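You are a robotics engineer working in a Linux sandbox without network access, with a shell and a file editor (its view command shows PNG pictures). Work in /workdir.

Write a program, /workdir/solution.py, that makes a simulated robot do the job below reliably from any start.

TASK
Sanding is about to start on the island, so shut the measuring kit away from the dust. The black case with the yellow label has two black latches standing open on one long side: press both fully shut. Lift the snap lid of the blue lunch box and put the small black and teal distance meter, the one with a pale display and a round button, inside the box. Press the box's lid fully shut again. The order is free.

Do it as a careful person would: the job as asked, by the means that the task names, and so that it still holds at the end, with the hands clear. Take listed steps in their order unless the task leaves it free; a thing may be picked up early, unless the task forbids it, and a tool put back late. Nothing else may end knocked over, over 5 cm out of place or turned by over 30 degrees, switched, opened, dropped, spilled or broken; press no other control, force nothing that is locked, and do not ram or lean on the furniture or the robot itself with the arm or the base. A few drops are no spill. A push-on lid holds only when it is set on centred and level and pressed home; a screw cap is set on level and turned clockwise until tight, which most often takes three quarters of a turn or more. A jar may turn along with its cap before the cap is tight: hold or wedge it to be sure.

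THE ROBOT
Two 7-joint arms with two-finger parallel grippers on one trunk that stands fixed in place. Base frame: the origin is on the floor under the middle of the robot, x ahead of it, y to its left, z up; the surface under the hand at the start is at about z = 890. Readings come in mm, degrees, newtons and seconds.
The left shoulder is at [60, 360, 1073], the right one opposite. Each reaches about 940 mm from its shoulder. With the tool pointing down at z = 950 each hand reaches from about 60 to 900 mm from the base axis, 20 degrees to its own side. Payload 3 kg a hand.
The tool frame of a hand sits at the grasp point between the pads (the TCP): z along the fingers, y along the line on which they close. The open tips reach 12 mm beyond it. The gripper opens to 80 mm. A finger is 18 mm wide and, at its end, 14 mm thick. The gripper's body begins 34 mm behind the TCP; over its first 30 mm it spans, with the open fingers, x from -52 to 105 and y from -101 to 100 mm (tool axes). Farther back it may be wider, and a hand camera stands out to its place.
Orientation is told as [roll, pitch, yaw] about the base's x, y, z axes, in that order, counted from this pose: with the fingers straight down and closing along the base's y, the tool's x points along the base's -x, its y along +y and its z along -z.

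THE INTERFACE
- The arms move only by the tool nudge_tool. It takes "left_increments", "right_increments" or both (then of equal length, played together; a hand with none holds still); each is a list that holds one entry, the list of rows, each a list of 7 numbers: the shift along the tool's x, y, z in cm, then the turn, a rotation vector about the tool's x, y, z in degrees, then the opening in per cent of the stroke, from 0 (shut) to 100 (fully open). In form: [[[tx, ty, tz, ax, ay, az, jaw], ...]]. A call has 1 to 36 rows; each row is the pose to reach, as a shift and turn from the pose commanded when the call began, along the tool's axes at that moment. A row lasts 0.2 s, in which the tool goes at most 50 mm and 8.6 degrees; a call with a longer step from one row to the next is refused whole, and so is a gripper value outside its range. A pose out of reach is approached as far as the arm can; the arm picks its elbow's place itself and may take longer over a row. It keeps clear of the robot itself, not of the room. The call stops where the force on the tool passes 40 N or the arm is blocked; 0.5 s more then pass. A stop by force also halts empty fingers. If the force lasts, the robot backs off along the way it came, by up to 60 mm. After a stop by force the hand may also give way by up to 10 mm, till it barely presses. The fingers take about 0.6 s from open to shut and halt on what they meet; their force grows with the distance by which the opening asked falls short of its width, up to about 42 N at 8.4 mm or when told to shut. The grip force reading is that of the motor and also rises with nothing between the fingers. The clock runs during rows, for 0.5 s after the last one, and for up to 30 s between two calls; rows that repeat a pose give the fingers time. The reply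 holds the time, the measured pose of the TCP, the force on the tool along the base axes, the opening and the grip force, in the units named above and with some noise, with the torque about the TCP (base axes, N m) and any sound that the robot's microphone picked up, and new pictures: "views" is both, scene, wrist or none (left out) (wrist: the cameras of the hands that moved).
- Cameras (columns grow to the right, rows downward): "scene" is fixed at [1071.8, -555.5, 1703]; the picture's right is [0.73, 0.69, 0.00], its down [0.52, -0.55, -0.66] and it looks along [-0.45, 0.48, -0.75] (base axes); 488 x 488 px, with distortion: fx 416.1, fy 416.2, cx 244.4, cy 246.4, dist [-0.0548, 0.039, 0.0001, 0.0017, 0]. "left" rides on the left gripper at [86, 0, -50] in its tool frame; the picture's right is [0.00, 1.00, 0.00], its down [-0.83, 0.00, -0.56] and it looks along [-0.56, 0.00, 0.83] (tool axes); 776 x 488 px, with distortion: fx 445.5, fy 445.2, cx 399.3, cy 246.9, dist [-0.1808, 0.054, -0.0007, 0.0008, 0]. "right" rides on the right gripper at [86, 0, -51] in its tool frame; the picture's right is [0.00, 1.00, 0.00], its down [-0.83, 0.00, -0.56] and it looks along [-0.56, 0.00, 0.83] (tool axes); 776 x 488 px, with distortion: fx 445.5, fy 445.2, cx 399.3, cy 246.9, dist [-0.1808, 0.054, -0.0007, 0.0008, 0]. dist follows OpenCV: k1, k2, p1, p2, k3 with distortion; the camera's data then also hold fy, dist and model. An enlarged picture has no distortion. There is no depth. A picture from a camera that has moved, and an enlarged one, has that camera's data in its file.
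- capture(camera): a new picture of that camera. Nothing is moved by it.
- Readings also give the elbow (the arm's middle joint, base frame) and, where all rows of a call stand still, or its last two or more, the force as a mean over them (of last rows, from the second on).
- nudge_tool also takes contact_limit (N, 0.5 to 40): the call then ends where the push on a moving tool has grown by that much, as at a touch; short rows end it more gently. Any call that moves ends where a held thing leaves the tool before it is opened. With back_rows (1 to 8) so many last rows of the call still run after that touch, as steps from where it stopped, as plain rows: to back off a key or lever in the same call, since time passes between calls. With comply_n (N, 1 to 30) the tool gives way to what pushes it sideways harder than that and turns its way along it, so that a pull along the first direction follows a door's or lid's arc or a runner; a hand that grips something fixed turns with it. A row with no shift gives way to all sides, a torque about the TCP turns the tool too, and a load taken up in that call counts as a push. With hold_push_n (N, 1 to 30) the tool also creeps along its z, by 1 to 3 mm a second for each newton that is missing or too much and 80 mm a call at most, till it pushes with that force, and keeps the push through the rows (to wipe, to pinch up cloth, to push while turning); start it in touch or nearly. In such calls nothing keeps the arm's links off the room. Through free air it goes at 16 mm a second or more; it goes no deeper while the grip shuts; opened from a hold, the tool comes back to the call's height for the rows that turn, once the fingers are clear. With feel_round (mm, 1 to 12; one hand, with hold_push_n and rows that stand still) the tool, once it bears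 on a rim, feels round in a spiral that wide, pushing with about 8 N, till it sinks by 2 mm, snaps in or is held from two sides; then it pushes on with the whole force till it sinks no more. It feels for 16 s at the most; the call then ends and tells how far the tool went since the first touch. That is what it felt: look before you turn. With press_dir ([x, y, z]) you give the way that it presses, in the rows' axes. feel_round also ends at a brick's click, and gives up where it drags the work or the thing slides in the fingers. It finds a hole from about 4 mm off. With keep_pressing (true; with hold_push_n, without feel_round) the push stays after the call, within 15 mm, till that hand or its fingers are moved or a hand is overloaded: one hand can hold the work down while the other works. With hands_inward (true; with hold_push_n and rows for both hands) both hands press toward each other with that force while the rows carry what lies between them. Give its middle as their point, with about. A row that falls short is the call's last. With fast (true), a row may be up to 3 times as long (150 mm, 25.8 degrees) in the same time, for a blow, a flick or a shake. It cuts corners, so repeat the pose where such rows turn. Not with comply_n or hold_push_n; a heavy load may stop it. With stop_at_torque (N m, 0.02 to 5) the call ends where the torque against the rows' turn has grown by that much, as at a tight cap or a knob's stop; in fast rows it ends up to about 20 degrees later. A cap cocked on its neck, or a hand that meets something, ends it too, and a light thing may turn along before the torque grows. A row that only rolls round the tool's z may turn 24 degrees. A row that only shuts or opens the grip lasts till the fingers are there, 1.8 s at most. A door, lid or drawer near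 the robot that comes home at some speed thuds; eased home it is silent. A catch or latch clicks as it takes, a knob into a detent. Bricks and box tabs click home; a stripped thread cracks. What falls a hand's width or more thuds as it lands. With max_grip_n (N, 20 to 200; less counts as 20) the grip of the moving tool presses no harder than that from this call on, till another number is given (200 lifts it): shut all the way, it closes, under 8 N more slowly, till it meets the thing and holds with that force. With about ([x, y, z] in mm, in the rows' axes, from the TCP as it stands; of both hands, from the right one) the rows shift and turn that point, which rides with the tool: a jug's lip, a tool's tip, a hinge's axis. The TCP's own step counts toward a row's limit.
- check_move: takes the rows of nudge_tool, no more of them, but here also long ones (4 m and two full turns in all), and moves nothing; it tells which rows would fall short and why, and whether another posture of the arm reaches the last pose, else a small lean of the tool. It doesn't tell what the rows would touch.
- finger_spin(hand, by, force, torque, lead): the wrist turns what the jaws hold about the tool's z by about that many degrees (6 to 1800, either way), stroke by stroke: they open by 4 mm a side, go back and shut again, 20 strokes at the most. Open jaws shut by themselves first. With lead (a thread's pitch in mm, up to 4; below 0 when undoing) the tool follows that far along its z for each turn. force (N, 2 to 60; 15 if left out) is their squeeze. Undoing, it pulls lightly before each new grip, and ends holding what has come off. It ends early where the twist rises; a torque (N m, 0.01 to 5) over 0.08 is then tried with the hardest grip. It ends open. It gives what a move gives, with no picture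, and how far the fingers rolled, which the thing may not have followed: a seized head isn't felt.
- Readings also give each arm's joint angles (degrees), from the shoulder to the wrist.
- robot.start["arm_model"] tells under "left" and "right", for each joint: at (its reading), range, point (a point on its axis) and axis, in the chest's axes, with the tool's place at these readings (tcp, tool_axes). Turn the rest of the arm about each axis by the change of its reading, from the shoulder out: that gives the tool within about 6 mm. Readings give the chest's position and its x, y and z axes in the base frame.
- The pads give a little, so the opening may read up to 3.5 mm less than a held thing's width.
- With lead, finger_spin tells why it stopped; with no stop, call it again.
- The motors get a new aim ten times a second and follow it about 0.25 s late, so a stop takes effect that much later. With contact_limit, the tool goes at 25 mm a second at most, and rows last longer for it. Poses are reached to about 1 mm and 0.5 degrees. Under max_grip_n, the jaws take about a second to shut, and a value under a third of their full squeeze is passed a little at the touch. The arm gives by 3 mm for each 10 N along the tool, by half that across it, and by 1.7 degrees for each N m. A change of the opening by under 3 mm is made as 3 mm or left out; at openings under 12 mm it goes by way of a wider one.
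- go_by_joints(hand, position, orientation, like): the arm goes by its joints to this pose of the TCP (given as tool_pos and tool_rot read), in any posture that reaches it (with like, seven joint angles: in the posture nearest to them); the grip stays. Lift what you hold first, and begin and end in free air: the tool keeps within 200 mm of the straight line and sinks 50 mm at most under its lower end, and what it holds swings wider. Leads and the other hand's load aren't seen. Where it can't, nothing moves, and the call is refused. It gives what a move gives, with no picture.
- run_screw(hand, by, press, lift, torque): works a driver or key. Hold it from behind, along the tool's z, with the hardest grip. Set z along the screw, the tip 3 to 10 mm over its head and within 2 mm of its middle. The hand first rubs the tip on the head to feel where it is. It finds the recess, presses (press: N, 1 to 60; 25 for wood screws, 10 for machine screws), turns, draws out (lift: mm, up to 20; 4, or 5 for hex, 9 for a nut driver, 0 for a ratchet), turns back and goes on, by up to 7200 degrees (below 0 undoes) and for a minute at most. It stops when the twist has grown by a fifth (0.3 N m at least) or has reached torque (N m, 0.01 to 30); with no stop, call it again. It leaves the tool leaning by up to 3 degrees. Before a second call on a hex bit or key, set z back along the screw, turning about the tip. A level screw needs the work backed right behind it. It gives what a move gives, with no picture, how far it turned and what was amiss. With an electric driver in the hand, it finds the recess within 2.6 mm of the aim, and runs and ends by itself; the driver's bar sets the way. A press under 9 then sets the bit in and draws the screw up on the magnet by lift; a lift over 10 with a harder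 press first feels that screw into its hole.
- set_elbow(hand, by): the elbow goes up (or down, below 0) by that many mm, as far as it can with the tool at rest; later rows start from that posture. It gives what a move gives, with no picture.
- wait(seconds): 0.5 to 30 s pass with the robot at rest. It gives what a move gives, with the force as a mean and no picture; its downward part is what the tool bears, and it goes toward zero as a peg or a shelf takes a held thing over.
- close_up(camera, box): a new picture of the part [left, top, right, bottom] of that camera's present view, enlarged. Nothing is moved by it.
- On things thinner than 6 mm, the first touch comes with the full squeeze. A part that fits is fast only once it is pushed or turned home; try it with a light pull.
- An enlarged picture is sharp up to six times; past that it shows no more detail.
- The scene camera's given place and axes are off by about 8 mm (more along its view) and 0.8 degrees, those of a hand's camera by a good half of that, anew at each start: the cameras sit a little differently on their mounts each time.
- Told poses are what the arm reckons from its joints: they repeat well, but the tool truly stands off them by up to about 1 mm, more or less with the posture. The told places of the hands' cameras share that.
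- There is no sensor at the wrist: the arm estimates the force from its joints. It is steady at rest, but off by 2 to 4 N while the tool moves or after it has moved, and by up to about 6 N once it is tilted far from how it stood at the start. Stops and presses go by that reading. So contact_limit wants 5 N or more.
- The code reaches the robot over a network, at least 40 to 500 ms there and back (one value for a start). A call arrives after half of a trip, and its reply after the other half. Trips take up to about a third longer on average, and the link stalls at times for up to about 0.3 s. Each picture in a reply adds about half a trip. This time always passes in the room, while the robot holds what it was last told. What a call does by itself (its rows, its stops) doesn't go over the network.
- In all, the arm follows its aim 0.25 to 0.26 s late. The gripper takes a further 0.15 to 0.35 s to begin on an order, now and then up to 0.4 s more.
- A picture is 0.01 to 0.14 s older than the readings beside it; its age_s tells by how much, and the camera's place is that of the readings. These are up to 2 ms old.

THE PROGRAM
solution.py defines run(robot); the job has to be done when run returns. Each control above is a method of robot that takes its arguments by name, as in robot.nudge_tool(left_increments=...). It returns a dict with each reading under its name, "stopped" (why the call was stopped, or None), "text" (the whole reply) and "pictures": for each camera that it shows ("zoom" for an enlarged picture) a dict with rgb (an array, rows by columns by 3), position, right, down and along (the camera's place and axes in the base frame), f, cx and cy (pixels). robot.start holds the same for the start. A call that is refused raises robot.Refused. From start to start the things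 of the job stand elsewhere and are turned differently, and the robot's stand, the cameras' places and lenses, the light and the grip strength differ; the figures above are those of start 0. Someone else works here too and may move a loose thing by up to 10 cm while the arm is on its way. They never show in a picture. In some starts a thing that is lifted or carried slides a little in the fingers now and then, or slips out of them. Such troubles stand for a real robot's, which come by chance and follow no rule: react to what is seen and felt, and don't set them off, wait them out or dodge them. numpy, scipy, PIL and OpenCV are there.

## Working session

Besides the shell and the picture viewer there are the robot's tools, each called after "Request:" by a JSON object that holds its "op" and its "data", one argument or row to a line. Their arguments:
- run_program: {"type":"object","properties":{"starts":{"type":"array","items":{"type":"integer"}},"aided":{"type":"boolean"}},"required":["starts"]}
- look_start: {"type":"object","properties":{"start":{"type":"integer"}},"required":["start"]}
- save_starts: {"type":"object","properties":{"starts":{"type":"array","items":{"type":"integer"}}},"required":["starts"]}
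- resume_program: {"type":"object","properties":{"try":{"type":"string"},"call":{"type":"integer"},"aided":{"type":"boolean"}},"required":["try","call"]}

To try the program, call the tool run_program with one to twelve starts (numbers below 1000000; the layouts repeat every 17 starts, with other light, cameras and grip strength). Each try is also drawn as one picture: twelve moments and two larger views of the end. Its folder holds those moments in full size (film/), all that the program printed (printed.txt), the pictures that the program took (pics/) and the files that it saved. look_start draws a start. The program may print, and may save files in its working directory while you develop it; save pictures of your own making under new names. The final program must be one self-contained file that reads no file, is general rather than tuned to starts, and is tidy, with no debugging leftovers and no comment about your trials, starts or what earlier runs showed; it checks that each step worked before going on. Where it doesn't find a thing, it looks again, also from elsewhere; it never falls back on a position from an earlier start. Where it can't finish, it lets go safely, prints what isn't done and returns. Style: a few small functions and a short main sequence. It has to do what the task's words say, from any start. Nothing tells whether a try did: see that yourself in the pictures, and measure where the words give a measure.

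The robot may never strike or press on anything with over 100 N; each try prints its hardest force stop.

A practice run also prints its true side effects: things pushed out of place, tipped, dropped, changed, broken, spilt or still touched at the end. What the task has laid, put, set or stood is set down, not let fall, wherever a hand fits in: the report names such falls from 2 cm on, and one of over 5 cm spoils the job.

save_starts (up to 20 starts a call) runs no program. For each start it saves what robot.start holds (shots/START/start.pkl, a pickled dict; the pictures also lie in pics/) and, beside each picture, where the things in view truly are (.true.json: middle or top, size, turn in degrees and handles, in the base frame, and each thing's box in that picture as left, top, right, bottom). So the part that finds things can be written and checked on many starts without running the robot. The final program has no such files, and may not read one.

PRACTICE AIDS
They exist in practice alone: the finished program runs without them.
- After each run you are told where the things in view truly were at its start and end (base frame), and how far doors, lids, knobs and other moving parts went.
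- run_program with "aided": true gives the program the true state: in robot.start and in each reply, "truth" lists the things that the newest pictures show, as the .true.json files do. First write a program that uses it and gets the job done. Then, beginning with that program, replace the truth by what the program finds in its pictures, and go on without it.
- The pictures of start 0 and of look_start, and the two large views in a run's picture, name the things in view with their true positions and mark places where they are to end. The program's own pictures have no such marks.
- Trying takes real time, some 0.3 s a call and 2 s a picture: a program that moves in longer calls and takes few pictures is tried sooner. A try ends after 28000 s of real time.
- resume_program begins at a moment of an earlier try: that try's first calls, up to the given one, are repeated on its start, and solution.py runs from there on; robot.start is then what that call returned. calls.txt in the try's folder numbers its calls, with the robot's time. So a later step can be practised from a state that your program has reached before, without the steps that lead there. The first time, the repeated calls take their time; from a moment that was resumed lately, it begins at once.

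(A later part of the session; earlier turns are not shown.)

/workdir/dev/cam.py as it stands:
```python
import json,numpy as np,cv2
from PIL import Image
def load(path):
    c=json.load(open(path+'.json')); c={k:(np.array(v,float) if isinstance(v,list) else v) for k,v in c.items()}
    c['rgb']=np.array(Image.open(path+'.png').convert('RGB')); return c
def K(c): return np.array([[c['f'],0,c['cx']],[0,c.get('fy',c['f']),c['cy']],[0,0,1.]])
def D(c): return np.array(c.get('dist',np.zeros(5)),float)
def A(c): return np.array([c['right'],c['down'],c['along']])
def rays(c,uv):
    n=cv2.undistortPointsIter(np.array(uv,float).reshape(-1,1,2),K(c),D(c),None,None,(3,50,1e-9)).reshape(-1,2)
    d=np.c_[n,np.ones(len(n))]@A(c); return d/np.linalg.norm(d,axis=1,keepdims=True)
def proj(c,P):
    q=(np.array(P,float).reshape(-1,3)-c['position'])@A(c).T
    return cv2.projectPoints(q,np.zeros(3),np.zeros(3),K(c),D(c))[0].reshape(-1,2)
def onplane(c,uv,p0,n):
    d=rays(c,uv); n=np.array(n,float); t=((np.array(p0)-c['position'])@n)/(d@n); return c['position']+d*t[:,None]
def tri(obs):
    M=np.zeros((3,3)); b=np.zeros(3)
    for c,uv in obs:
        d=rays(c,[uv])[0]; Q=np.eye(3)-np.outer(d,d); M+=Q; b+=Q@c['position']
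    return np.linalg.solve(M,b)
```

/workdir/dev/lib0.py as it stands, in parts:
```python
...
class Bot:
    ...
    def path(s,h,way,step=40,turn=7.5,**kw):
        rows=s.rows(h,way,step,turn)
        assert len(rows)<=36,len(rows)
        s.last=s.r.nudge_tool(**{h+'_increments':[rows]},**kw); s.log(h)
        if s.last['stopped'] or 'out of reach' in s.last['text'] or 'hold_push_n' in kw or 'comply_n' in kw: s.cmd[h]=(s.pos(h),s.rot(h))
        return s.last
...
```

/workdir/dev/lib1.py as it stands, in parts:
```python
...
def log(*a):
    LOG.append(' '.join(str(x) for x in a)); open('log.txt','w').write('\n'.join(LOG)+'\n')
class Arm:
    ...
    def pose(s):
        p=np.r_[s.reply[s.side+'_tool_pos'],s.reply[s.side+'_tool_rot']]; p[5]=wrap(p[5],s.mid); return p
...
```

View /workdir/dev/m.png

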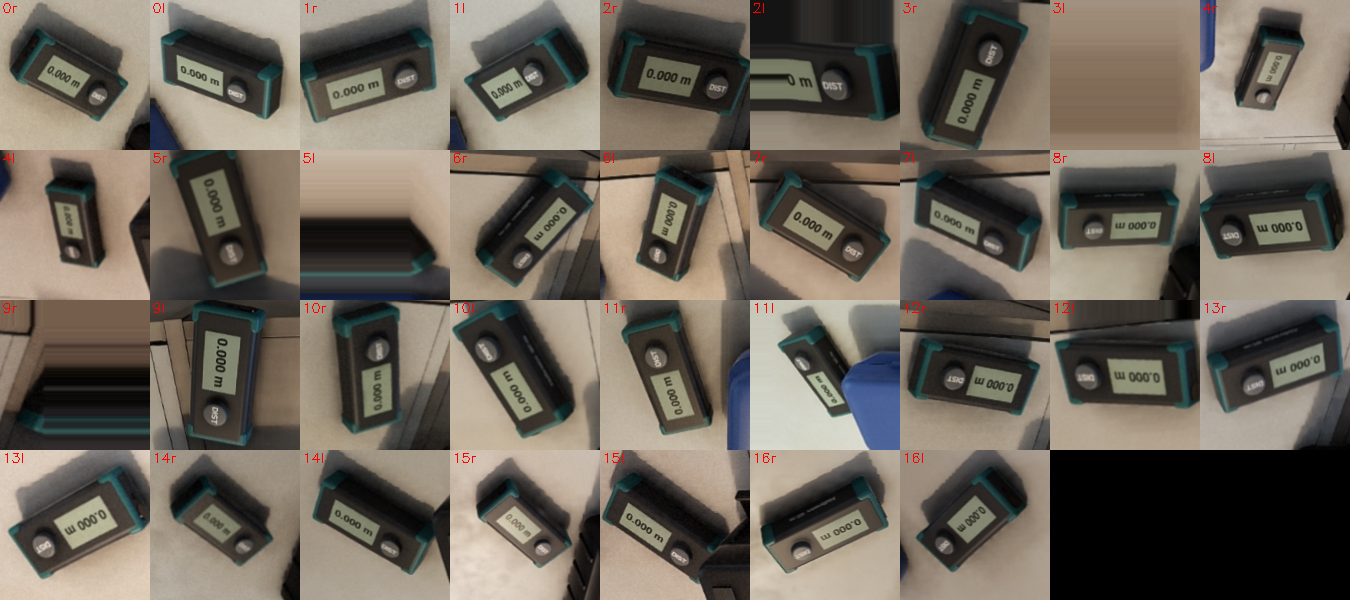

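View /workdir/dev/m2.png

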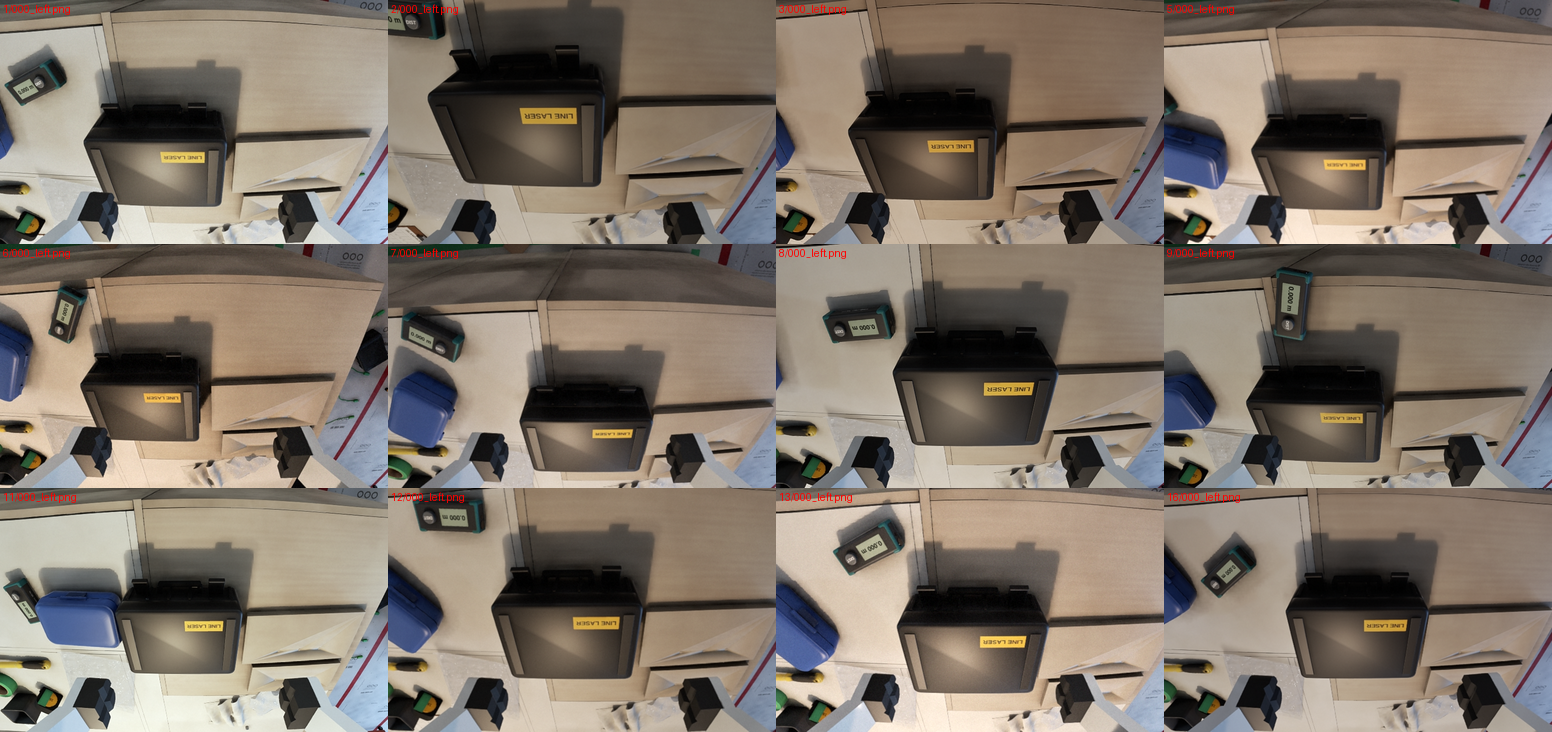

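```bash
cd /workdir; cat > /tmp/a.py <<'E'
import sys,pickle; sys.path.insert(0,'/workdir/dev')
from cam import *
ims=[]
for f in('runs/009_start10/pics/014_right','runs/009_start10/pics/010_right'):
    c=load('/workdir/'+f); u=cv2.undistort(c['rgb'],K(c),D(c))
    row=[]
    for x0 in(70,520):
        im=cv2.resize(u[358:488,x0:x0+190],None,fx=4,fy=4,interpolation=cv2.INTER_CUBIC)
        im=(255*(im/255)**.7).astype(np.uint8)
        for x in range(0,190,20): cv2.putText(im,str(x0+x),(x*4,12),0,.4,(255,0,0)); cv2.line(im,(x*4+2,14),(x*4+2,20),(255,0,0))
        for y in range(2,130,20): cv2.putText(im,str(358+y),(8,y*4+6),0,.4,(255,0,0)); cv2.line(im,(0,y*4+2),(6,y*4+2),(255,0,0))
        row.append(im)
    ims.append(np.hstack(row))
Image.fromarray(np.vstack(ims)).save('/workdir/dev/m.png')
E
python3 /tmp/a.py
```

```text
(no output)
```

View /workdir/dev/m.png

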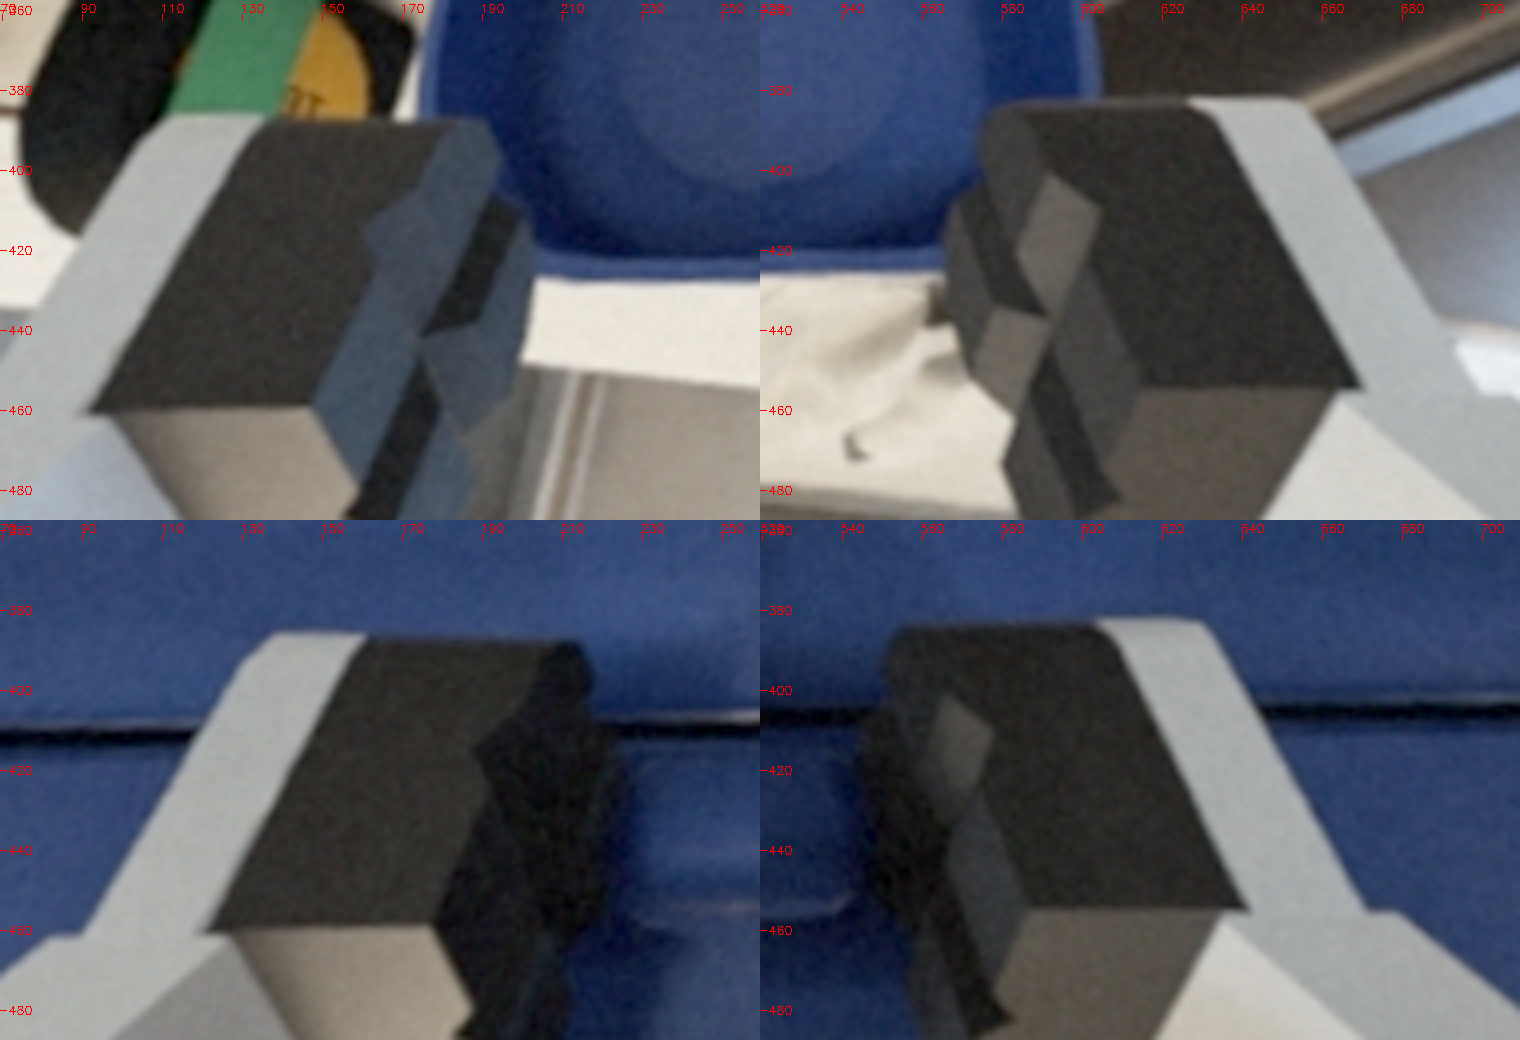

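```bash
cd /workdir; mkdir -p src; cat > src/1_base.py <<'E'
"""Put the distance meter into the lunch box, shut the box and latch the laser case.

Lengths are in mm and angles in degrees. A tool pose is [x, y, z, roll, pitch, yaw]. A thing's
place is [x, y, yaw] on the island's top. Its own x points from the lip to the hinge (lunch box),
from the display to the button (meter), or from between the latches to the back (case).
"""
import itertools

import cv2
import numpy as np
from scipy.spatial.transform import Rotation

TABLE = 890.0
DOWN = np.diag([-1.0, 1.0, -1.0])
SHOULDER = {"left": np.array([60.0, 360.0, 1073.0]), "right": np.array([60.0, -360.0, 1073.0])}
MID_YAW = {"left": -45.0, "right": 45.0}
WRIST_REACH = 710.0

HINGE = np.array([71.0, 0.0, 44.0])
BOX_TOP, BOX_FLOOR, LIP_WIDTH, WIDE_OPEN = 75.0, 4.0, 70.0, 105.0
METER_TOP, METER_WIDTH = 32.0, 55.0
LATCH_PIVOTS = (np.array([0.0, 81.0, 45.0]), np.array([0.0, -81.0, 45.0]))


class Unfinished(Exception):
    """A part of the job cannot be done."""


# ---------------------------------------------------------------- geometry

def turn(angles):
    return Rotation.from_euler("xyz", angles, degrees=True).as_matrix()


def tool_axes(pose):
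    return turn(np.asarray(pose)[..., 3:]) @ DOWN


def wrap(angle, middle=0.0):
    return (angle - middle + 180) % 360 - 180 + middle


def to_base(place, points):
    cos, sin = np.cos(np.radians(place[2])), np.sin(np.radians(place[2]))
    return np.asarray(points) @ [[cos, sin, 0], [-sin, cos, 0], [0, 0, 1]] + [place[0], place[1], TABLE]


def to_own(place, points):
    return (np.asarray(points) - [place[0], place[1], TABLE]) @ turn([0, 0, place[2]])


def swung(points, angle, pivot=HINGE):
    """Points given from a pivot, once their part has turned by the angle about its y."""
    return np.asarray(points) @ turn([0, angle, 0]).T + pivot


def pose_at(point, angles, part=(0, 0, 0)):
    """The tool pose with these angles that brings a part of the tool to the point."""
    return np.r_[point - turn(angles) @ DOWN @ part, angles]


def shifted(pose, shift):
    return pose + np.r_[shift, 0, 0, 0]


def raised(pose, height):
    return shifted(pose, [0, 0, height])


def apart(place, other):
    return np.hypot(*(place[:2] - other[:2]))


def in_steps(way, step):
    """The poses after the first along a way, no more than a step and 8 degrees apart."""
    poses = []
    for start, end in zip(way, way[1:]):
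        change = end - start
        count = int(np.ceil(max(1, np.linalg.norm(change[:3]) / step, np.abs(change[3:]).sum() / 8)))
        poses.extend(np.linspace(start, end, count + 1)[1:])
    return np.array(poses)


def lattice(low, high, spacing):
    ranges = [np.linspace(a, b, int(np.ceil((b - a) / spacing)) + 1) for a, b in zip(low, high)]
    return np.array(list(itertools.product(*ranges)))


def corners(low, high):
    return np.array(list(itertools.product(*zip(low, high))), float)


def rounded(*layers, middle=(0, 0)):
    """Outline points of a stack of rounded rectangles, each (half x, half y, radius, z)."""
    arc = np.radians(np.linspace(0, 90, 5))
    return np.array([[middle[0] + sx * (x - r + r * np.cos(a)), middle[1] + sy * (y - r + r * np.sin(a)), z]
                     for x, y, r, z in layers for sx in (-1, 1) for sy in (-1, 1) for a in arc])


def finger(side, jaw):
    """Outline points of one finger in the tool's axes."""
    return np.array([[x, side * (jaw / 2 + y), z] for x in (-9, 9)
                     for z, thickness in ((12, 14), (-4, 14), (-19, 22), (-34, 27)) for y in (0, thickness)])


E
cat > src/2_vision.py <<'E'
# ---------------------------------------------------------------- seeing

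PAD_CORNER = np.array([9.0, 50.8, -5.5])
BLURS = (18.0, 6.0, 2.0)

BASE = [rounded((61, 97, 18, 0), (69, 105, 24, 43)), corners((-73, -25, 23), (-60, 25, 43)),
        corners((60, 28, 39), (75, 62, 48)), corners((60, -62, 39), (75, -28, 48))]
LID = [rounded((69, 105, 24, 0), (68, 104, 24, 23), (62, 98, 20, 28), (54, 90, 14, 31), middle=(-71, 0)),
       corners((-146, -35, 2), (-135, 35, 11))]
METER_ENDS = [corners((54, -27.5, 1), (62.5, 27.5, 32)), corners((-62.5, -27.5, 1), (-54, 27.5, 32))]
METER_SHAPE = [("dark", 1, [corners((-62, -27, 0), (62, 27, 31))]), ("teal", 1, METER_ENDS),
               ("dark", -1.5, [corners((-48, -16, 32), (12, 16, 32))])]
CASE_SHAPE = [("dark", 1, [rounded((96, 128, 12, 0), (102, 135, 14, 65), (102, 135, 14, 112),
                                   (94, 127, 10, 122), middle=(108, 0))]),
              ("yellow", 2, [corners((25, 5, 124), (55, 95, 124))])]


def box_shape(lid):
    return [("blue", 1, BASE + [swung(part, lid) for part in LID])]


def ramp(value, low, high):
    return np.clip((value - low) / (high - low), 0, 1)


class View:
    """A picture freed of distortion, with maps of the colours that tell the things apart."""

    def __init__(self, picture):
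        height, width = picture["rgb"].shape[:2]
        self.f, self.centre = picture["f"], np.array([0.6 * width, 0.6 * height])
        lens = np.array([[self.f, 0, picture["cx"]], [0, picture.get("fy", self.f), picture["cy"]], [0, 0, 1]])
        plain = np.array([[self.f, 0, self.centre[0]], [0, self.f, self.centre[1]], [0, 0, 1]])
        grid = cv2.initUndistortRectifyMap(lens, np.array(picture.get("dist", [0.0] * 5)), None, plain,
                                           (int(1.2 * width), int(1.2 * height)), cv2.CV_32FC1)
        rgb = cv2.remap(np.float32(picture["rgb"]), *grid, cv2.INTER_LINEAR, borderMode=cv2.BORDER_REPLICATE)
        self.seen = cv2.remap(np.ones((height, width), np.float32), *grid, cv2.INTER_NEAREST)
        self.position = np.array(picture["position"], float)
        self.axes = np.array([picture["right"], picture["down"], picture["along"]], float)
        red, green, blue = cv2.split(cv2.GaussianBlur(rgb, (0, 0), 0.7))
        self.maps = {"dark": -np.log(np.maximum(np.maximum(red, green), blue) + 12),
                     "blue": ramp((blue - np.maximum(red, green)) / (blue + 60), 0.04, 0.18),
                     "teal": ramp((np.minimum(green, blue) - red - np.abs(green - blue)) / (green + 40), 0.03, 0.15),
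                     "yellow": ramp((np.minimum(red, 1.25 * green) - blue) / (red + 40), 0.25, 0.45)}

    def project(self, points):
        ahead = (points - self.position) @ self.axes.T
        return self.centre + self.f * ahead[..., :2] / np.maximum(ahead[..., 2:], 10)

    def on_level(self, pixel, height):
        ray = np.r_[(pixel - self.centre) / self.f, 1] @ self.axes
        return self.position + ray * (TABLE + height - self.position[2]) / min(ray[2], -1e-3)

    def outline(self, parts, scale=1.0, shape=None):
        """The pixels that these convex parts cover, in the picture shrunk by the scale."""
        mask = np.zeros(shape or self.seen.shape, np.uint8)
        for points in parts:
            pixels = (self.project(points) + 0.5) * scale - 0.5
            cv2.fillConvexPoly(mask, cv2.convexHull(np.int32(16 * pixels)), 1, shift=4)
        return mask

    def contrast(self, colour, blur):
        """A colour's map less its local mean, shrunk to suit the blur (pixels), and the scale."""
        scale = 1 / max(1, int(blur / 3))
        seen, values = (cv2.resize(image, None, fx=scale, fy=scale, interpolation=cv2.INTER_AREA)
                        for image in (self.seen, self.seen * self.maps[colour]))
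        mean = cv2.GaussianBlur(values, (0, 0), blur * scale) / (cv2.GaussianBlur(seen, (0, 0), blur * scale) + 1e-6)
        return np.clip(values - seen * mean, -0.5, 0.5), seen, scale

    def patches(self, colour, height, least_area):
        """Where the largest patches of a colour (of at least that many mm2) lie within the arms' range."""
        count, _, stats, middles = cv2.connectedComponentsWithStats(np.uint8(self.maps[colour] * self.seen > 0.5))
        found = []
        for index in 1 + np.argsort(-stats[1:count, cv2.CC_STAT_AREA]):
            point = self.on_level(middles[index], height)
            area = stats[index, cv2.CC_STAT_AREA] * (np.linalg.norm(point - self.position) / self.f) ** 2
            if area > least_area and 400 < point[0] < 1050 and abs(point[1]) < 700:
                found.append(point)
        return found[:5]


def find_pad_corner(view, pose, side):
    """The pixel of the sharp corner of an open finger's black pad, or None."""
    corner = PAD_CORNER * [1, side, 1]
    expected, *ends = view.project(pose[:3] + (corner + [[0, 0, 0], [0, 0, 12], [0, -7 * side, 0]]) @ tool_axes(pose).T)
    x, y = np.int32(expected)
    columns, rows = np.float32(np.meshgrid(np.arange(x - 60, x + 60, 0.5), np.arange(y - 60, y + 60, 0.5)))
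    edges = []
    for end, other in (ends, ends[::-1]):
        along = end - expected
        inward = np.array([-along[1], along[0]]) / np.linalg.norm(along)
        inward *= 2 * np.sign(inward @ (other - expected))
        inner, outer = (sum(cv2.remap(view.maps["dark"], columns + float(dx), rows + float(dy), cv2.INTER_LINEAR)
                            for dx, dy in np.linspace(0.1, 1, 12)[:, None] * along + offset) / 12
                        for offset in (inward, -inward))
        edges.append(np.maximum(inner - outer, 0))
    score = edges[0] * np.sqrt(edges[1])
    best = np.unravel_index(score.argmax(), score.shape)
    return np.array([columns[best], rows[best]]) if score[best] > 0.2 else None


def mount_error(view, pose):
    """How far the camera sits from its told place (tool axes), judged by the open fingers, or None."""
    pixels = [find_pad_corner(view, pose, side) for side in (-1, 1)]
    if any(pixel is None for pixel in pixels) or abs(pixels[0][1] - pixels[1][1]) > 16:
        return None
    depth = 2 * PAD_CORNER[1] * view.f / np.linalg.norm(pixels[1] - pixels[0])
    seen_at = view.position + depth * np.r_[(np.mean(pixels, 0) - view.centre) / view.f, 1] @ view.axes
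    error = PAD_CORNER * [1, 0, 1] - (seen_at - pose[:3]) @ tool_axes(pose)
    return error if np.linalg.norm(error) < 16 else None


class Match:
    """How well a shape's outlines lie on a view's colour edges, blurred by so many mm."""

    def __init__(self, view, shape, near, blur):
        self.view, self.shape, self.step = view, shape, blur
        self.blur = blur * view.f / np.linalg.norm(to_base(near, [0, 0, 40]) - view.position)
        self.images = {colour: view.contrast(colour, self.blur) for colour, _, _ in shape}

    def layers(self, place):
        for colour, weight, parts in self.shape:
            image, seen, scale = self.images[colour]
            yield weight, image, seen, scale, self.view.outline([to_base(place, p) for p in parts], scale, image.shape)

    def score(self, place):
        return sum(weight * cv2.mean(image, mask)[0] * cv2.countNonZero(mask)
                   for weight, image, _, _, mask in self.layers(place))

    def shares(self, place):
        """For each layer of the shape, the share of a perfect match's score that it gets."""
        shares = []
        for weight, image, seen, scale, mask in self.layers(place):
            perfect = (seen * mask * (1 - cv2.GaussianBlur(np.float32(mask), (0, 0), self.blur * scale))).sum()
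            shares.append(np.sign(weight) * (image * mask).sum() / (perfect + 10))
        return np.array(shares)

    def climb(self, place):
        best, step = self.score(place), self.step
        while step > self.step / 10:
            axes = turn([0, 0, place[2]]).T * [1, 1, 0.6]
            trials = place + step * np.vstack([axes, -axes])
            scores = [self.score(trial) for trial in trials]
            if max(scores) > best + 1e-6:
                best, place = max(scores), trials[np.argmax(scores)]
            else:
                step /= 2
        return place


def fit(view, shape, guesses, blurs=BLURS):
    """The place that suits the shape best, its shares of a perfect match, and its score."""
    places = [np.array(guess, float) for guess in guesses]
    for blur in blurs:
        match = Match(view, shape, places[0], blur)
        places = sorted(map(match.climb, places), key=match.score, reverse=True)[:max(2, len(places) // 3)]
    return places[0], match.shares(places[0]), match.score(places[0])


E
cat > /tmp/a.py <<'E'
import sys,pickle,time
exec(open('/workdir/src/1_base.py').read()+open('/workdir/src/2_vision.py').read())
np.set_printoptions(precision=1,suppress=True,linewidth=200)
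E={'left':[],'right':[]}
for i in range(17):
    s=pickle.load(open(f'/workdir/shots/{i}/start.pkl','rb')); out=[]
    for h in('right','left'):
        v=View(s['pictures'][h]); pose=np.r_[s[h+'_tool_pos'],s[h+'_tool_rot']]
        t=time.time(); e=mount_error(v,pose); E[h].append(e)
        out+=[e,[find_pad_corner(v,pose,k) for k in(-1,1)][0]-find_pad_corner(v,pose,1)]
    print(i,*out,round(time.time()-t,2))
for h in E: print(np.mean(E[h],0),np.std(E[h],0))
E
python3 /tmp/a.py
```

```text
0 [ 3.2  3.9 -1.7] [-542.5    1. ] [-3.3 -1.8  4.5] [-601.5   -1. ] 0.07
1 [2.2 3.7 3.1] [-571.    2.] [ 4.7  0.8 -2.3] [-529.5   -1.5] 0.07
2 [ 2.9 -3.5 -4.3] [-529.5    0. ] [3.8 3.9 3.6] [-565.    -3.5] 0.07
3 [ 7.5  2.2 -0.9] [-527.    3.] [-0.6  1.   1.6] [-570.    7.] 0.07
4 [ 1.1  3.6 -3.6] [-538.    3.] [ 8.8  1.3 -5.5] [-501.   -4.] 0.07
5 [  1.5   2.1 -11.5] [-497.5    0. ] [ 5.  -1.5 -1.3] [-537.    -0.5] 0.06
6 [ 4.2 -5.3  5.4] [-579.5    0. ] [ 1.1  3.7 -4.9] [-530.    2.] 0.06
7 [ 7.4 -3.4 -6.8] [-502.5    2. ] [ 5.   0.4 -4.3] [-517.5   -2. ] 0.07
8 [ 3.1  4.  -9. ] [-504.    1.] [ 0.9 -0.5  0.4] [-559.5    1. ] 0.07
9 [-1.  -3.7 -1.9] [-553.5   -4. ] [ 3.4  0.1 -1.7] [-536.5   -3. ] 0.06
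10 [-2.9  2.7  0.8] [-577.    6.] [-3.   0.3  9.9] [-634.   -3.] 0.06
11 [-1.7  1.9  1.9] [-579.    1.] [ 1.5  1.4 -1.5] [-544.5    2. ] 0.07
12 [2.6 2.9 0.8] [-558.5   -3. ] [-1.  -2.6  1.5] [-571.   -3.] 0.06
13 [-4.4 -1.2 -6.8] [-540.5    2. ] [ 4.7 -0.9 -6.6] [-509.   -2.] 0.06
14 [ 4.5  0.9 -7.8] [-503.5   -1. ] [ 1.3  1.2 -3.2] [-535.5   -3. ] 0.07
15 [ 6.3 -1.3 -3. ] [-522.5    3. ] [4.2 0.8 5.8] [-577.    2.] 0.07
16 [  9.4   1.1 -11. ] [-483.    0.] [-4.6 -2.6  2.5] [-592.5    4. ] 0.06
[ 1.9  0.3 -0.1] [3.5 1.8 4.3]
[ 2.7  0.6 -3.3] [3.7 3.  4.8]
```

```bash
cd /workdir && ls -la . src dev && cat src/1_base.py && cat src/2_vision.py
```

```text
.:
total 40
drwxr-xr-x  8 agent agent 4096 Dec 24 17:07 .
drwxr-xr-x 22 root  root  4096 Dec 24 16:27 ..
drwxr-xr-x  2 agent agent 4096 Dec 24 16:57 dev
drwxr-xr-x  2 agent agent 4096 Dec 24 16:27 pics
drwxr-xr-x 10 agent agent 4096 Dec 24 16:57 runs
drwxr-xr-x 19 agent agent 4096 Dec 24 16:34 shots
-rw-r--r--  1 agent agent 5789 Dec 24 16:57 solution.py
drwxr-xr-x  2 agent agent 4096 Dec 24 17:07 src
drwxr-xr-x  3 agent agent 4096 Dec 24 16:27 start0

dev:
total 8332
drwxr-xr-x 2 agent agent    4096 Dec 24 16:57 .
drwxr-xr-x 8 agent agent    4096 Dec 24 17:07 ..
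-rw-r--r-- 1 agent agent    1152 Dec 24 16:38 cam.py
-rw-r--r-- 1 agent agent    1222 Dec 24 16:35 e1.py
-rw-r--r-- 1 agent agent     628 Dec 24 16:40 e2.py
-rw-r--r-- 1 agent agent     666 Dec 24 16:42 e3.py
-rw-r--r-- 1 agent agent    1068 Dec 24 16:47 e4.py
-rw-r--r-- 1 agent agent     852 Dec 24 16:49 e5.py
-rw-r--r-- 1 agent agent    2962 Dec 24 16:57 e6.py
-rw-r--r-- 1 agent agent    3417 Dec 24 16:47 lib0.py
-rw-r--r-- 1 agent agent    2827 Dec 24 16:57 lib1.py
-rw-r--r-- 1 agent agent 1152813 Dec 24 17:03 m.png
-rw-r--r-- 1 agent agent 1525129 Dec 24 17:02 m2.png
-rw-r--r-- 1 agent agent     781 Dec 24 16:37 mont.py
-rw-r--r-- 1 agent agent 3064533 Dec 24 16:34 scenes_a.png
-rw-r--r-- 1 agent agent 2726795 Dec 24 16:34 scenes_b.png
-rw-r--r-- 1 agent agent     590 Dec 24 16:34 summ.py

src:
total 24
drwxr-xr-x 2 agent agent 4096 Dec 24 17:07 .
drwxr-xr-x 8 agent agent 4096 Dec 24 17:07 ..
-rw-r--r-- 1 agent agent 3527 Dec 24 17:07 1_base.py
-rw-r--r-- 1 agent agent 8626 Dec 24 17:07 2_vision.py
"""Put the distance meter into the lunch box, shut the box and latch the laser case.

Lengths are in mm and angles in degrees. A tool pose is [x, y, z, roll, pitch, yaw]. A thing's
place is [x, y, yaw] on the island's top. Its own x points from the lip to the hinge (lunch box),
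from the display to the button (meter), or from between the latches to the back (case).
"""
import itertools

import cv2
import numpy as np
from scipy.spatial.transform import Rotation

TABLE = 890.0
DOWN = np.diag([-1.0, 1.0, -1.0])
SHOULDER = {"left": np.array([60.0, 360.0, 1073.0]), "right": np.array([60.0, -360.0, 1073.0])}
MID_YAW = {"left": -45.0, "right": 45.0}
WRIST_REACH = 710.0

HINGE = np.array([71.0, 0.0, 44.0])
BOX_TOP, BOX_FLOOR, LIP_WIDTH, WIDE_OPEN = 75.0, 4.0, 70.0, 105.0
METER_TOP, METER_WIDTH = 32.0, 55.0
LATCH_PIVOTS = (np.array([0.0, 81.0, 45.0]), np.array([0.0, -81.0, 45.0]))


class Unfinished(Exception):
    """A part of the job cannot be done."""


# ---------------------------------------------------------------- geometry

def turn(angles):
    return Rotation.from_euler("xyz", angles, degrees=True).as_matrix()


def tool_axes(pose):
    return turn(np.asarray(pose)[..., 3:]) @ DOWN


def wrap(angle, middle=0.0):
    return (angle - middle + 180) % 360 - 180 + middle


def to_base(place, points):
    cos, sin = np.cos(np.radians(place[2])), np.sin(np.radians(place[2]))
    return np.asarray(points) @ [[cos, sin, 0], [-sin, cos, 0], [0, 0, 1]] + [place[0], place[1], TABLE]


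def to_own(place, points):
    return (np.asarray(points) - [place[0], place[1], TABLE]) @ turn([0, 0, place[2]])


def swung(points, angle, pivot=HINGE):
    """Points given from a pivot, once their part has turned by the angle about its y."""
    return np.asarray(points) @ turn([0, angle, 0]).T + pivot


def pose_at(point, angles, part=(0, 0, 0)):
    """The tool pose with these angles that brings a part of the tool to the point."""
    return np.r_[point - turn(angles) @ DOWN @ part, angles]


def shifted(pose, shift):
    return pose + np.r_[shift, 0, 0, 0]


def raised(pose, height):
    return shifted(pose, [0, 0, height])


def apart(place, other):
    return np.hypot(*(place[:2] - other[:2]))


def in_steps(way, step):
    """The poses after the first along a way, no more than a step and 8 degrees apart."""
    poses = []
    for start, end in zip(way, way[1:]):
        change = end - start
        count = int(np.ceil(max(1, np.linalg.norm(change[:3]) / step, np.abs(change[3:]).sum() / 8)))
        poses.extend(np.linspace(start, end, count + 1)[1:])
    return np.array(poses)


def lattice(low, high, spacing):
    ranges = [np.linspace(a, b, int(np.ceil((b - a) / spacing)) + 1) for a, b in zip(low, high)]
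    return np.array(list(itertools.product(*ranges)))


def corners(low, high):
    return np.array(list(itertools.product(*zip(low, high))), float)


def rounded(*layers, middle=(0, 0)):
    """Outline points of a stack of rounded rectangles, each (half x, half y, radius, z)."""
    arc = np.radians(np.linspace(0, 90, 5))
    return np.array([[middle[0] + sx * (x - r + r * np.cos(a)), middle[1] + sy * (y - r + r * np.sin(a)), z]
                     for x, y, r, z in layers for sx in (-1, 1) for sy in (-1, 1) for a in arc])


def finger(side, jaw):
    """Outline points of one finger in the tool's axes."""
    return np.array([[x, side * (jaw / 2 + y), z] for x in (-9, 9)
                     for z, thickness in ((12, 14), (-4, 14), (-19, 22), (-34, 27)) for y in (0, thickness)])


# ---------------------------------------------------------------- seeing

PAD_CORNER = np.array([9.0, 50.8, -5.5])
BLURS = (18.0, 6.0, 2.0)

BASE = [rounded((61, 97, 18, 0), (69, 105, 24, 43)), corners((-73, -25, 23), (-60, 25, 43)),
        corners((60, 28, 39), (75, 62, 48)), corners((60, -62, 39), (75, -28, 48))]
LID = [rounded((69, 105, 24, 0), (68, 104, 24, 23), (62, 98, 20, 28), (54, 90, 14, 31), middle=(-71, 0)),
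       corners((-146, -35, 2), (-135, 35, 11))]
METER_ENDS = [corners((54, -27.5, 1), (62.5, 27.5, 32)), corners((-62.5, -27.5, 1), (-54, 27.5, 32))]
METER_SHAPE = [("dark", 1, [corners((-62, -27, 0), (62, 27, 31))]), ("teal", 1, METER_ENDS),
               ("dark", -1.5, [corners((-48, -16, 32), (12, 16, 32))])]
CASE_SHAPE = [("dark", 1, [rounded((96, 128, 12, 0), (102, 135, 14, 65), (102, 135, 14, 112),
                                   (94, 127, 10, 122), middle=(108, 0))]),
              ("yellow", 2, [corners((25, 5, 124), (55, 95, 124))])]


def box_shape(lid):
    return [("blue", 1, BASE + [swung(part, lid) for part in LID])]


def ramp(value, low, high):
    return np.clip((value - low) / (high - low), 0, 1)


class View:
    """A picture freed of distortion, with maps of the colours that tell the things apart."""

    def __init__(self, picture):
        height, width = picture["rgb"].shape[:2]
        self.f, self.centre = picture["f"], np.array([0.6 * width, 0.6 * height])
        lens = np.array([[self.f, 0, picture["cx"]], [0, picture.get("fy", self.f), picture["cy"]], [0, 0, 1]])
        plain = np.array([[self.f, 0, self.centre[0]], [0, self.f, self.centre[1]], [0, 0, 1]])
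        grid = cv2.initUndistortRectifyMap(lens, np.array(picture.get("dist", [0.0] * 5)), None, plain,
                                           (int(1.2 * width), int(1.2 * height)), cv2.CV_32FC1)
        rgb = cv2.remap(np.float32(picture["rgb"]), *grid, cv2.INTER_LINEAR, borderMode=cv2.BORDER_REPLICATE)
        self.seen = cv2.remap(np.ones((height, width), np.float32), *grid, cv2.INTER_NEAREST)
        self.position = np.array(picture["position"], float)
        self.axes = np.array([picture["right"], picture["down"], picture["along"]], float)
        red, green, blue = cv2.split(cv2.GaussianBlur(rgb, (0, 0), 0.7))
        self.maps = {"dark": -np.log(np.maximum(np.maximum(red, green), blue) + 12),
                     "blue": ramp((blue - np.maximum(red, green)) / (blue + 60), 0.04, 0.18),
                     "teal": ramp((np.minimum(green, blue) - red - np.abs(green - blue)) / (green + 40), 0.03, 0.15),
                     "yellow": ramp((np.minimum(red, 1.25 * green) - blue) / (red + 40), 0.25, 0.45)}

    def project(self, points):
        ahead = (points - self.position) @ self.axes.T
        return self.centre + self.f * ahead[..., :2] / np.maximum(ahead[..., 2:], 10)

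    def on_level(self, pixel, height):
        ray = np.r_[(pixel - self.centre) / self.f, 1] @ self.axes
        return self.position + ray * (TABLE + height - self.position[2]) / min(ray[2], -1e-3)

    def outline(self, parts, scale=1.0, shape=None):
        """The pixels that these convex parts cover, in the picture shrunk by the scale."""
        mask = np.zeros(shape or self.seen.shape, np.uint8)
        for points in parts:
            pixels = (self.project(points) + 0.5) * scale - 0.5
            cv2.fillConvexPoly(mask, cv2.convexHull(np.int32(16 * pixels)), 1, shift=4)
        return mask

    def contrast(self, colour, blur):
        """A colour's map less its local mean, shrunk to suit the blur (pixels), and the scale."""
        scale = 1 / max(1, int(blur / 3))
        seen, values = (cv2.resize(image, None, fx=scale, fy=scale, interpolation=cv2.INTER_AREA)
                        for image in (self.seen, self.seen * self.maps[colour]))
        mean = cv2.GaussianBlur(values, (0, 0), blur * scale) / (cv2.GaussianBlur(seen, (0, 0), blur * scale) + 1e-6)
        return np.clip(values - seen * mean, -0.5, 0.5), seen, scale

    def patches(self, colour, height, least_area):
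        """Where the largest patches of a colour (of at least that many mm2) lie within the arms' range."""
        count, _, stats, middles = cv2.connectedComponentsWithStats(np.uint8(self.maps[colour] * self.seen > 0.5))
        found = []
        for index in 1 + np.argsort(-stats[1:count, cv2.CC_STAT_AREA]):
            point = self.on_level(middles[index], height)
            area = stats[index, cv2.CC_STAT_AREA] * (np.linalg.norm(point - self.position) / self.f) ** 2
            if area > least_area and 400 < point[0] < 1050 and abs(point[1]) < 700:
                found.append(point)
        return found[:5]


def find_pad_corner(view, pose, side):
    """The pixel of the sharp corner of an open finger's black pad, or None."""
    corner = PAD_CORNER * [1, side, 1]
    expected, *ends = view.project(pose[:3] + (corner + [[0, 0, 0], [0, 0, 12], [0, -7 * side, 0]]) @ tool_axes(pose).T)
    x, y = np.int32(expected)
    columns, rows = np.float32(np.meshgrid(np.arange(x - 60, x + 60, 0.5), np.arange(y - 60, y + 60, 0.5)))
    edges = []
    for end, other in (ends, ends[::-1]):
        along = end - expected
        inward = np.array([-along[1], along[0]]) / np.linalg.norm(along)
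        inward *= 2 * np.sign(inward @ (other - expected))
        inner, outer = (sum(cv2.remap(view.maps["dark"], columns + float(dx), rows + float(dy), cv2.INTER_LINEAR)
                            for dx, dy in np.linspace(0.1, 1, 12)[:, None] * along + offset) / 12
                        for offset in (inward, -inward))
        edges.append(np.maximum(inner - outer, 0))
    score = edges[0] * np.sqrt(edges[1])
    best = np.unravel_index(score.argmax(), score.shape)
    return np.array([columns[best], rows[best]]) if score[best] > 0.2 else None


def mount_error(view, pose):
    """How far the camera sits from its told place (tool axes), judged by the open fingers, or None."""
    pixels = [find_pad_corner(view, pose, side) for side in (-1, 1)]
    if any(pixel is None for pixel in pixels) or abs(pixels[0][1] - pixels[1][1]) > 16:
        return None
    depth = 2 * PAD_CORNER[1] * view.f / np.linalg.norm(pixels[1] - pixels[0])
    seen_at = view.position + depth * np.r_[(np.mean(pixels, 0) - view.centre) / view.f, 1] @ view.axes
    error = PAD_CORNER * [1, 0, 1] - (seen_at - pose[:3]) @ tool_axes(pose)
    return error if np.linalg.norm(error) < 16 else None


class Match:
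    """How well a shape's outlines lie on a view's colour edges, blurred by so many mm."""

    def __init__(self, view, shape, near, blur):
        self.view, self.shape, self.step = view, shape, blur
        self.blur = blur * view.f / np.linalg.norm(to_base(near, [0, 0, 40]) - view.position)
        self.images = {colour: view.contrast(colour, self.blur) for colour, _, _ in shape}

    def layers(self, place):
        for colour, weight, parts in self.shape:
            image, seen, scale = self.images[colour]
            yield weight, image, seen, scale, self.view.outline([to_base(place, p) for p in parts], scale, image.shape)

    def score(self, place):
        return sum(weight * cv2.mean(image, mask)[0] * cv2.countNonZero(mask)
                   for weight, image, _, _, mask in self.layers(place))

    def shares(self, place):
        """For each layer of the shape, the share of a perfect match's score that it gets."""
        shares = []
        for weight, image, seen, scale, mask in self.layers(place):
            perfect = (seen * mask * (1 - cv2.GaussianBlur(np.float32(mask), (0, 0), self.blur * scale))).sum()
            shares.append(np.sign(weight) * (image * mask).sum() / (perfect + 10))
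        return np.array(shares)

    def climb(self, place):
        best, step = self.score(place), self.step
        while step > self.step / 10:
            axes = turn([0, 0, place[2]]).T * [1, 1, 0.6]
            trials = place + step * np.vstack([axes, -axes])
            scores = [self.score(trial) for trial in trials]
            if max(scores) > best + 1e-6:
                best, place = max(scores), trials[np.argmax(scores)]
            else:
                step /= 2
        return place


def fit(view, shape, guesses, blurs=BLURS):
    """The place that suits the shape best, its shares of a perfect match, and its score."""
    places = [np.array(guess, float) for guess in guesses]
    for blur in blurs:
        match = Match(view, shape, places[0], blur)
        places = sorted(map(match.climb, places), key=match.score, reverse=True)[:max(2, len(places) // 3)]
    return places[0], match.shares(places[0]), match.score(places[0])
```

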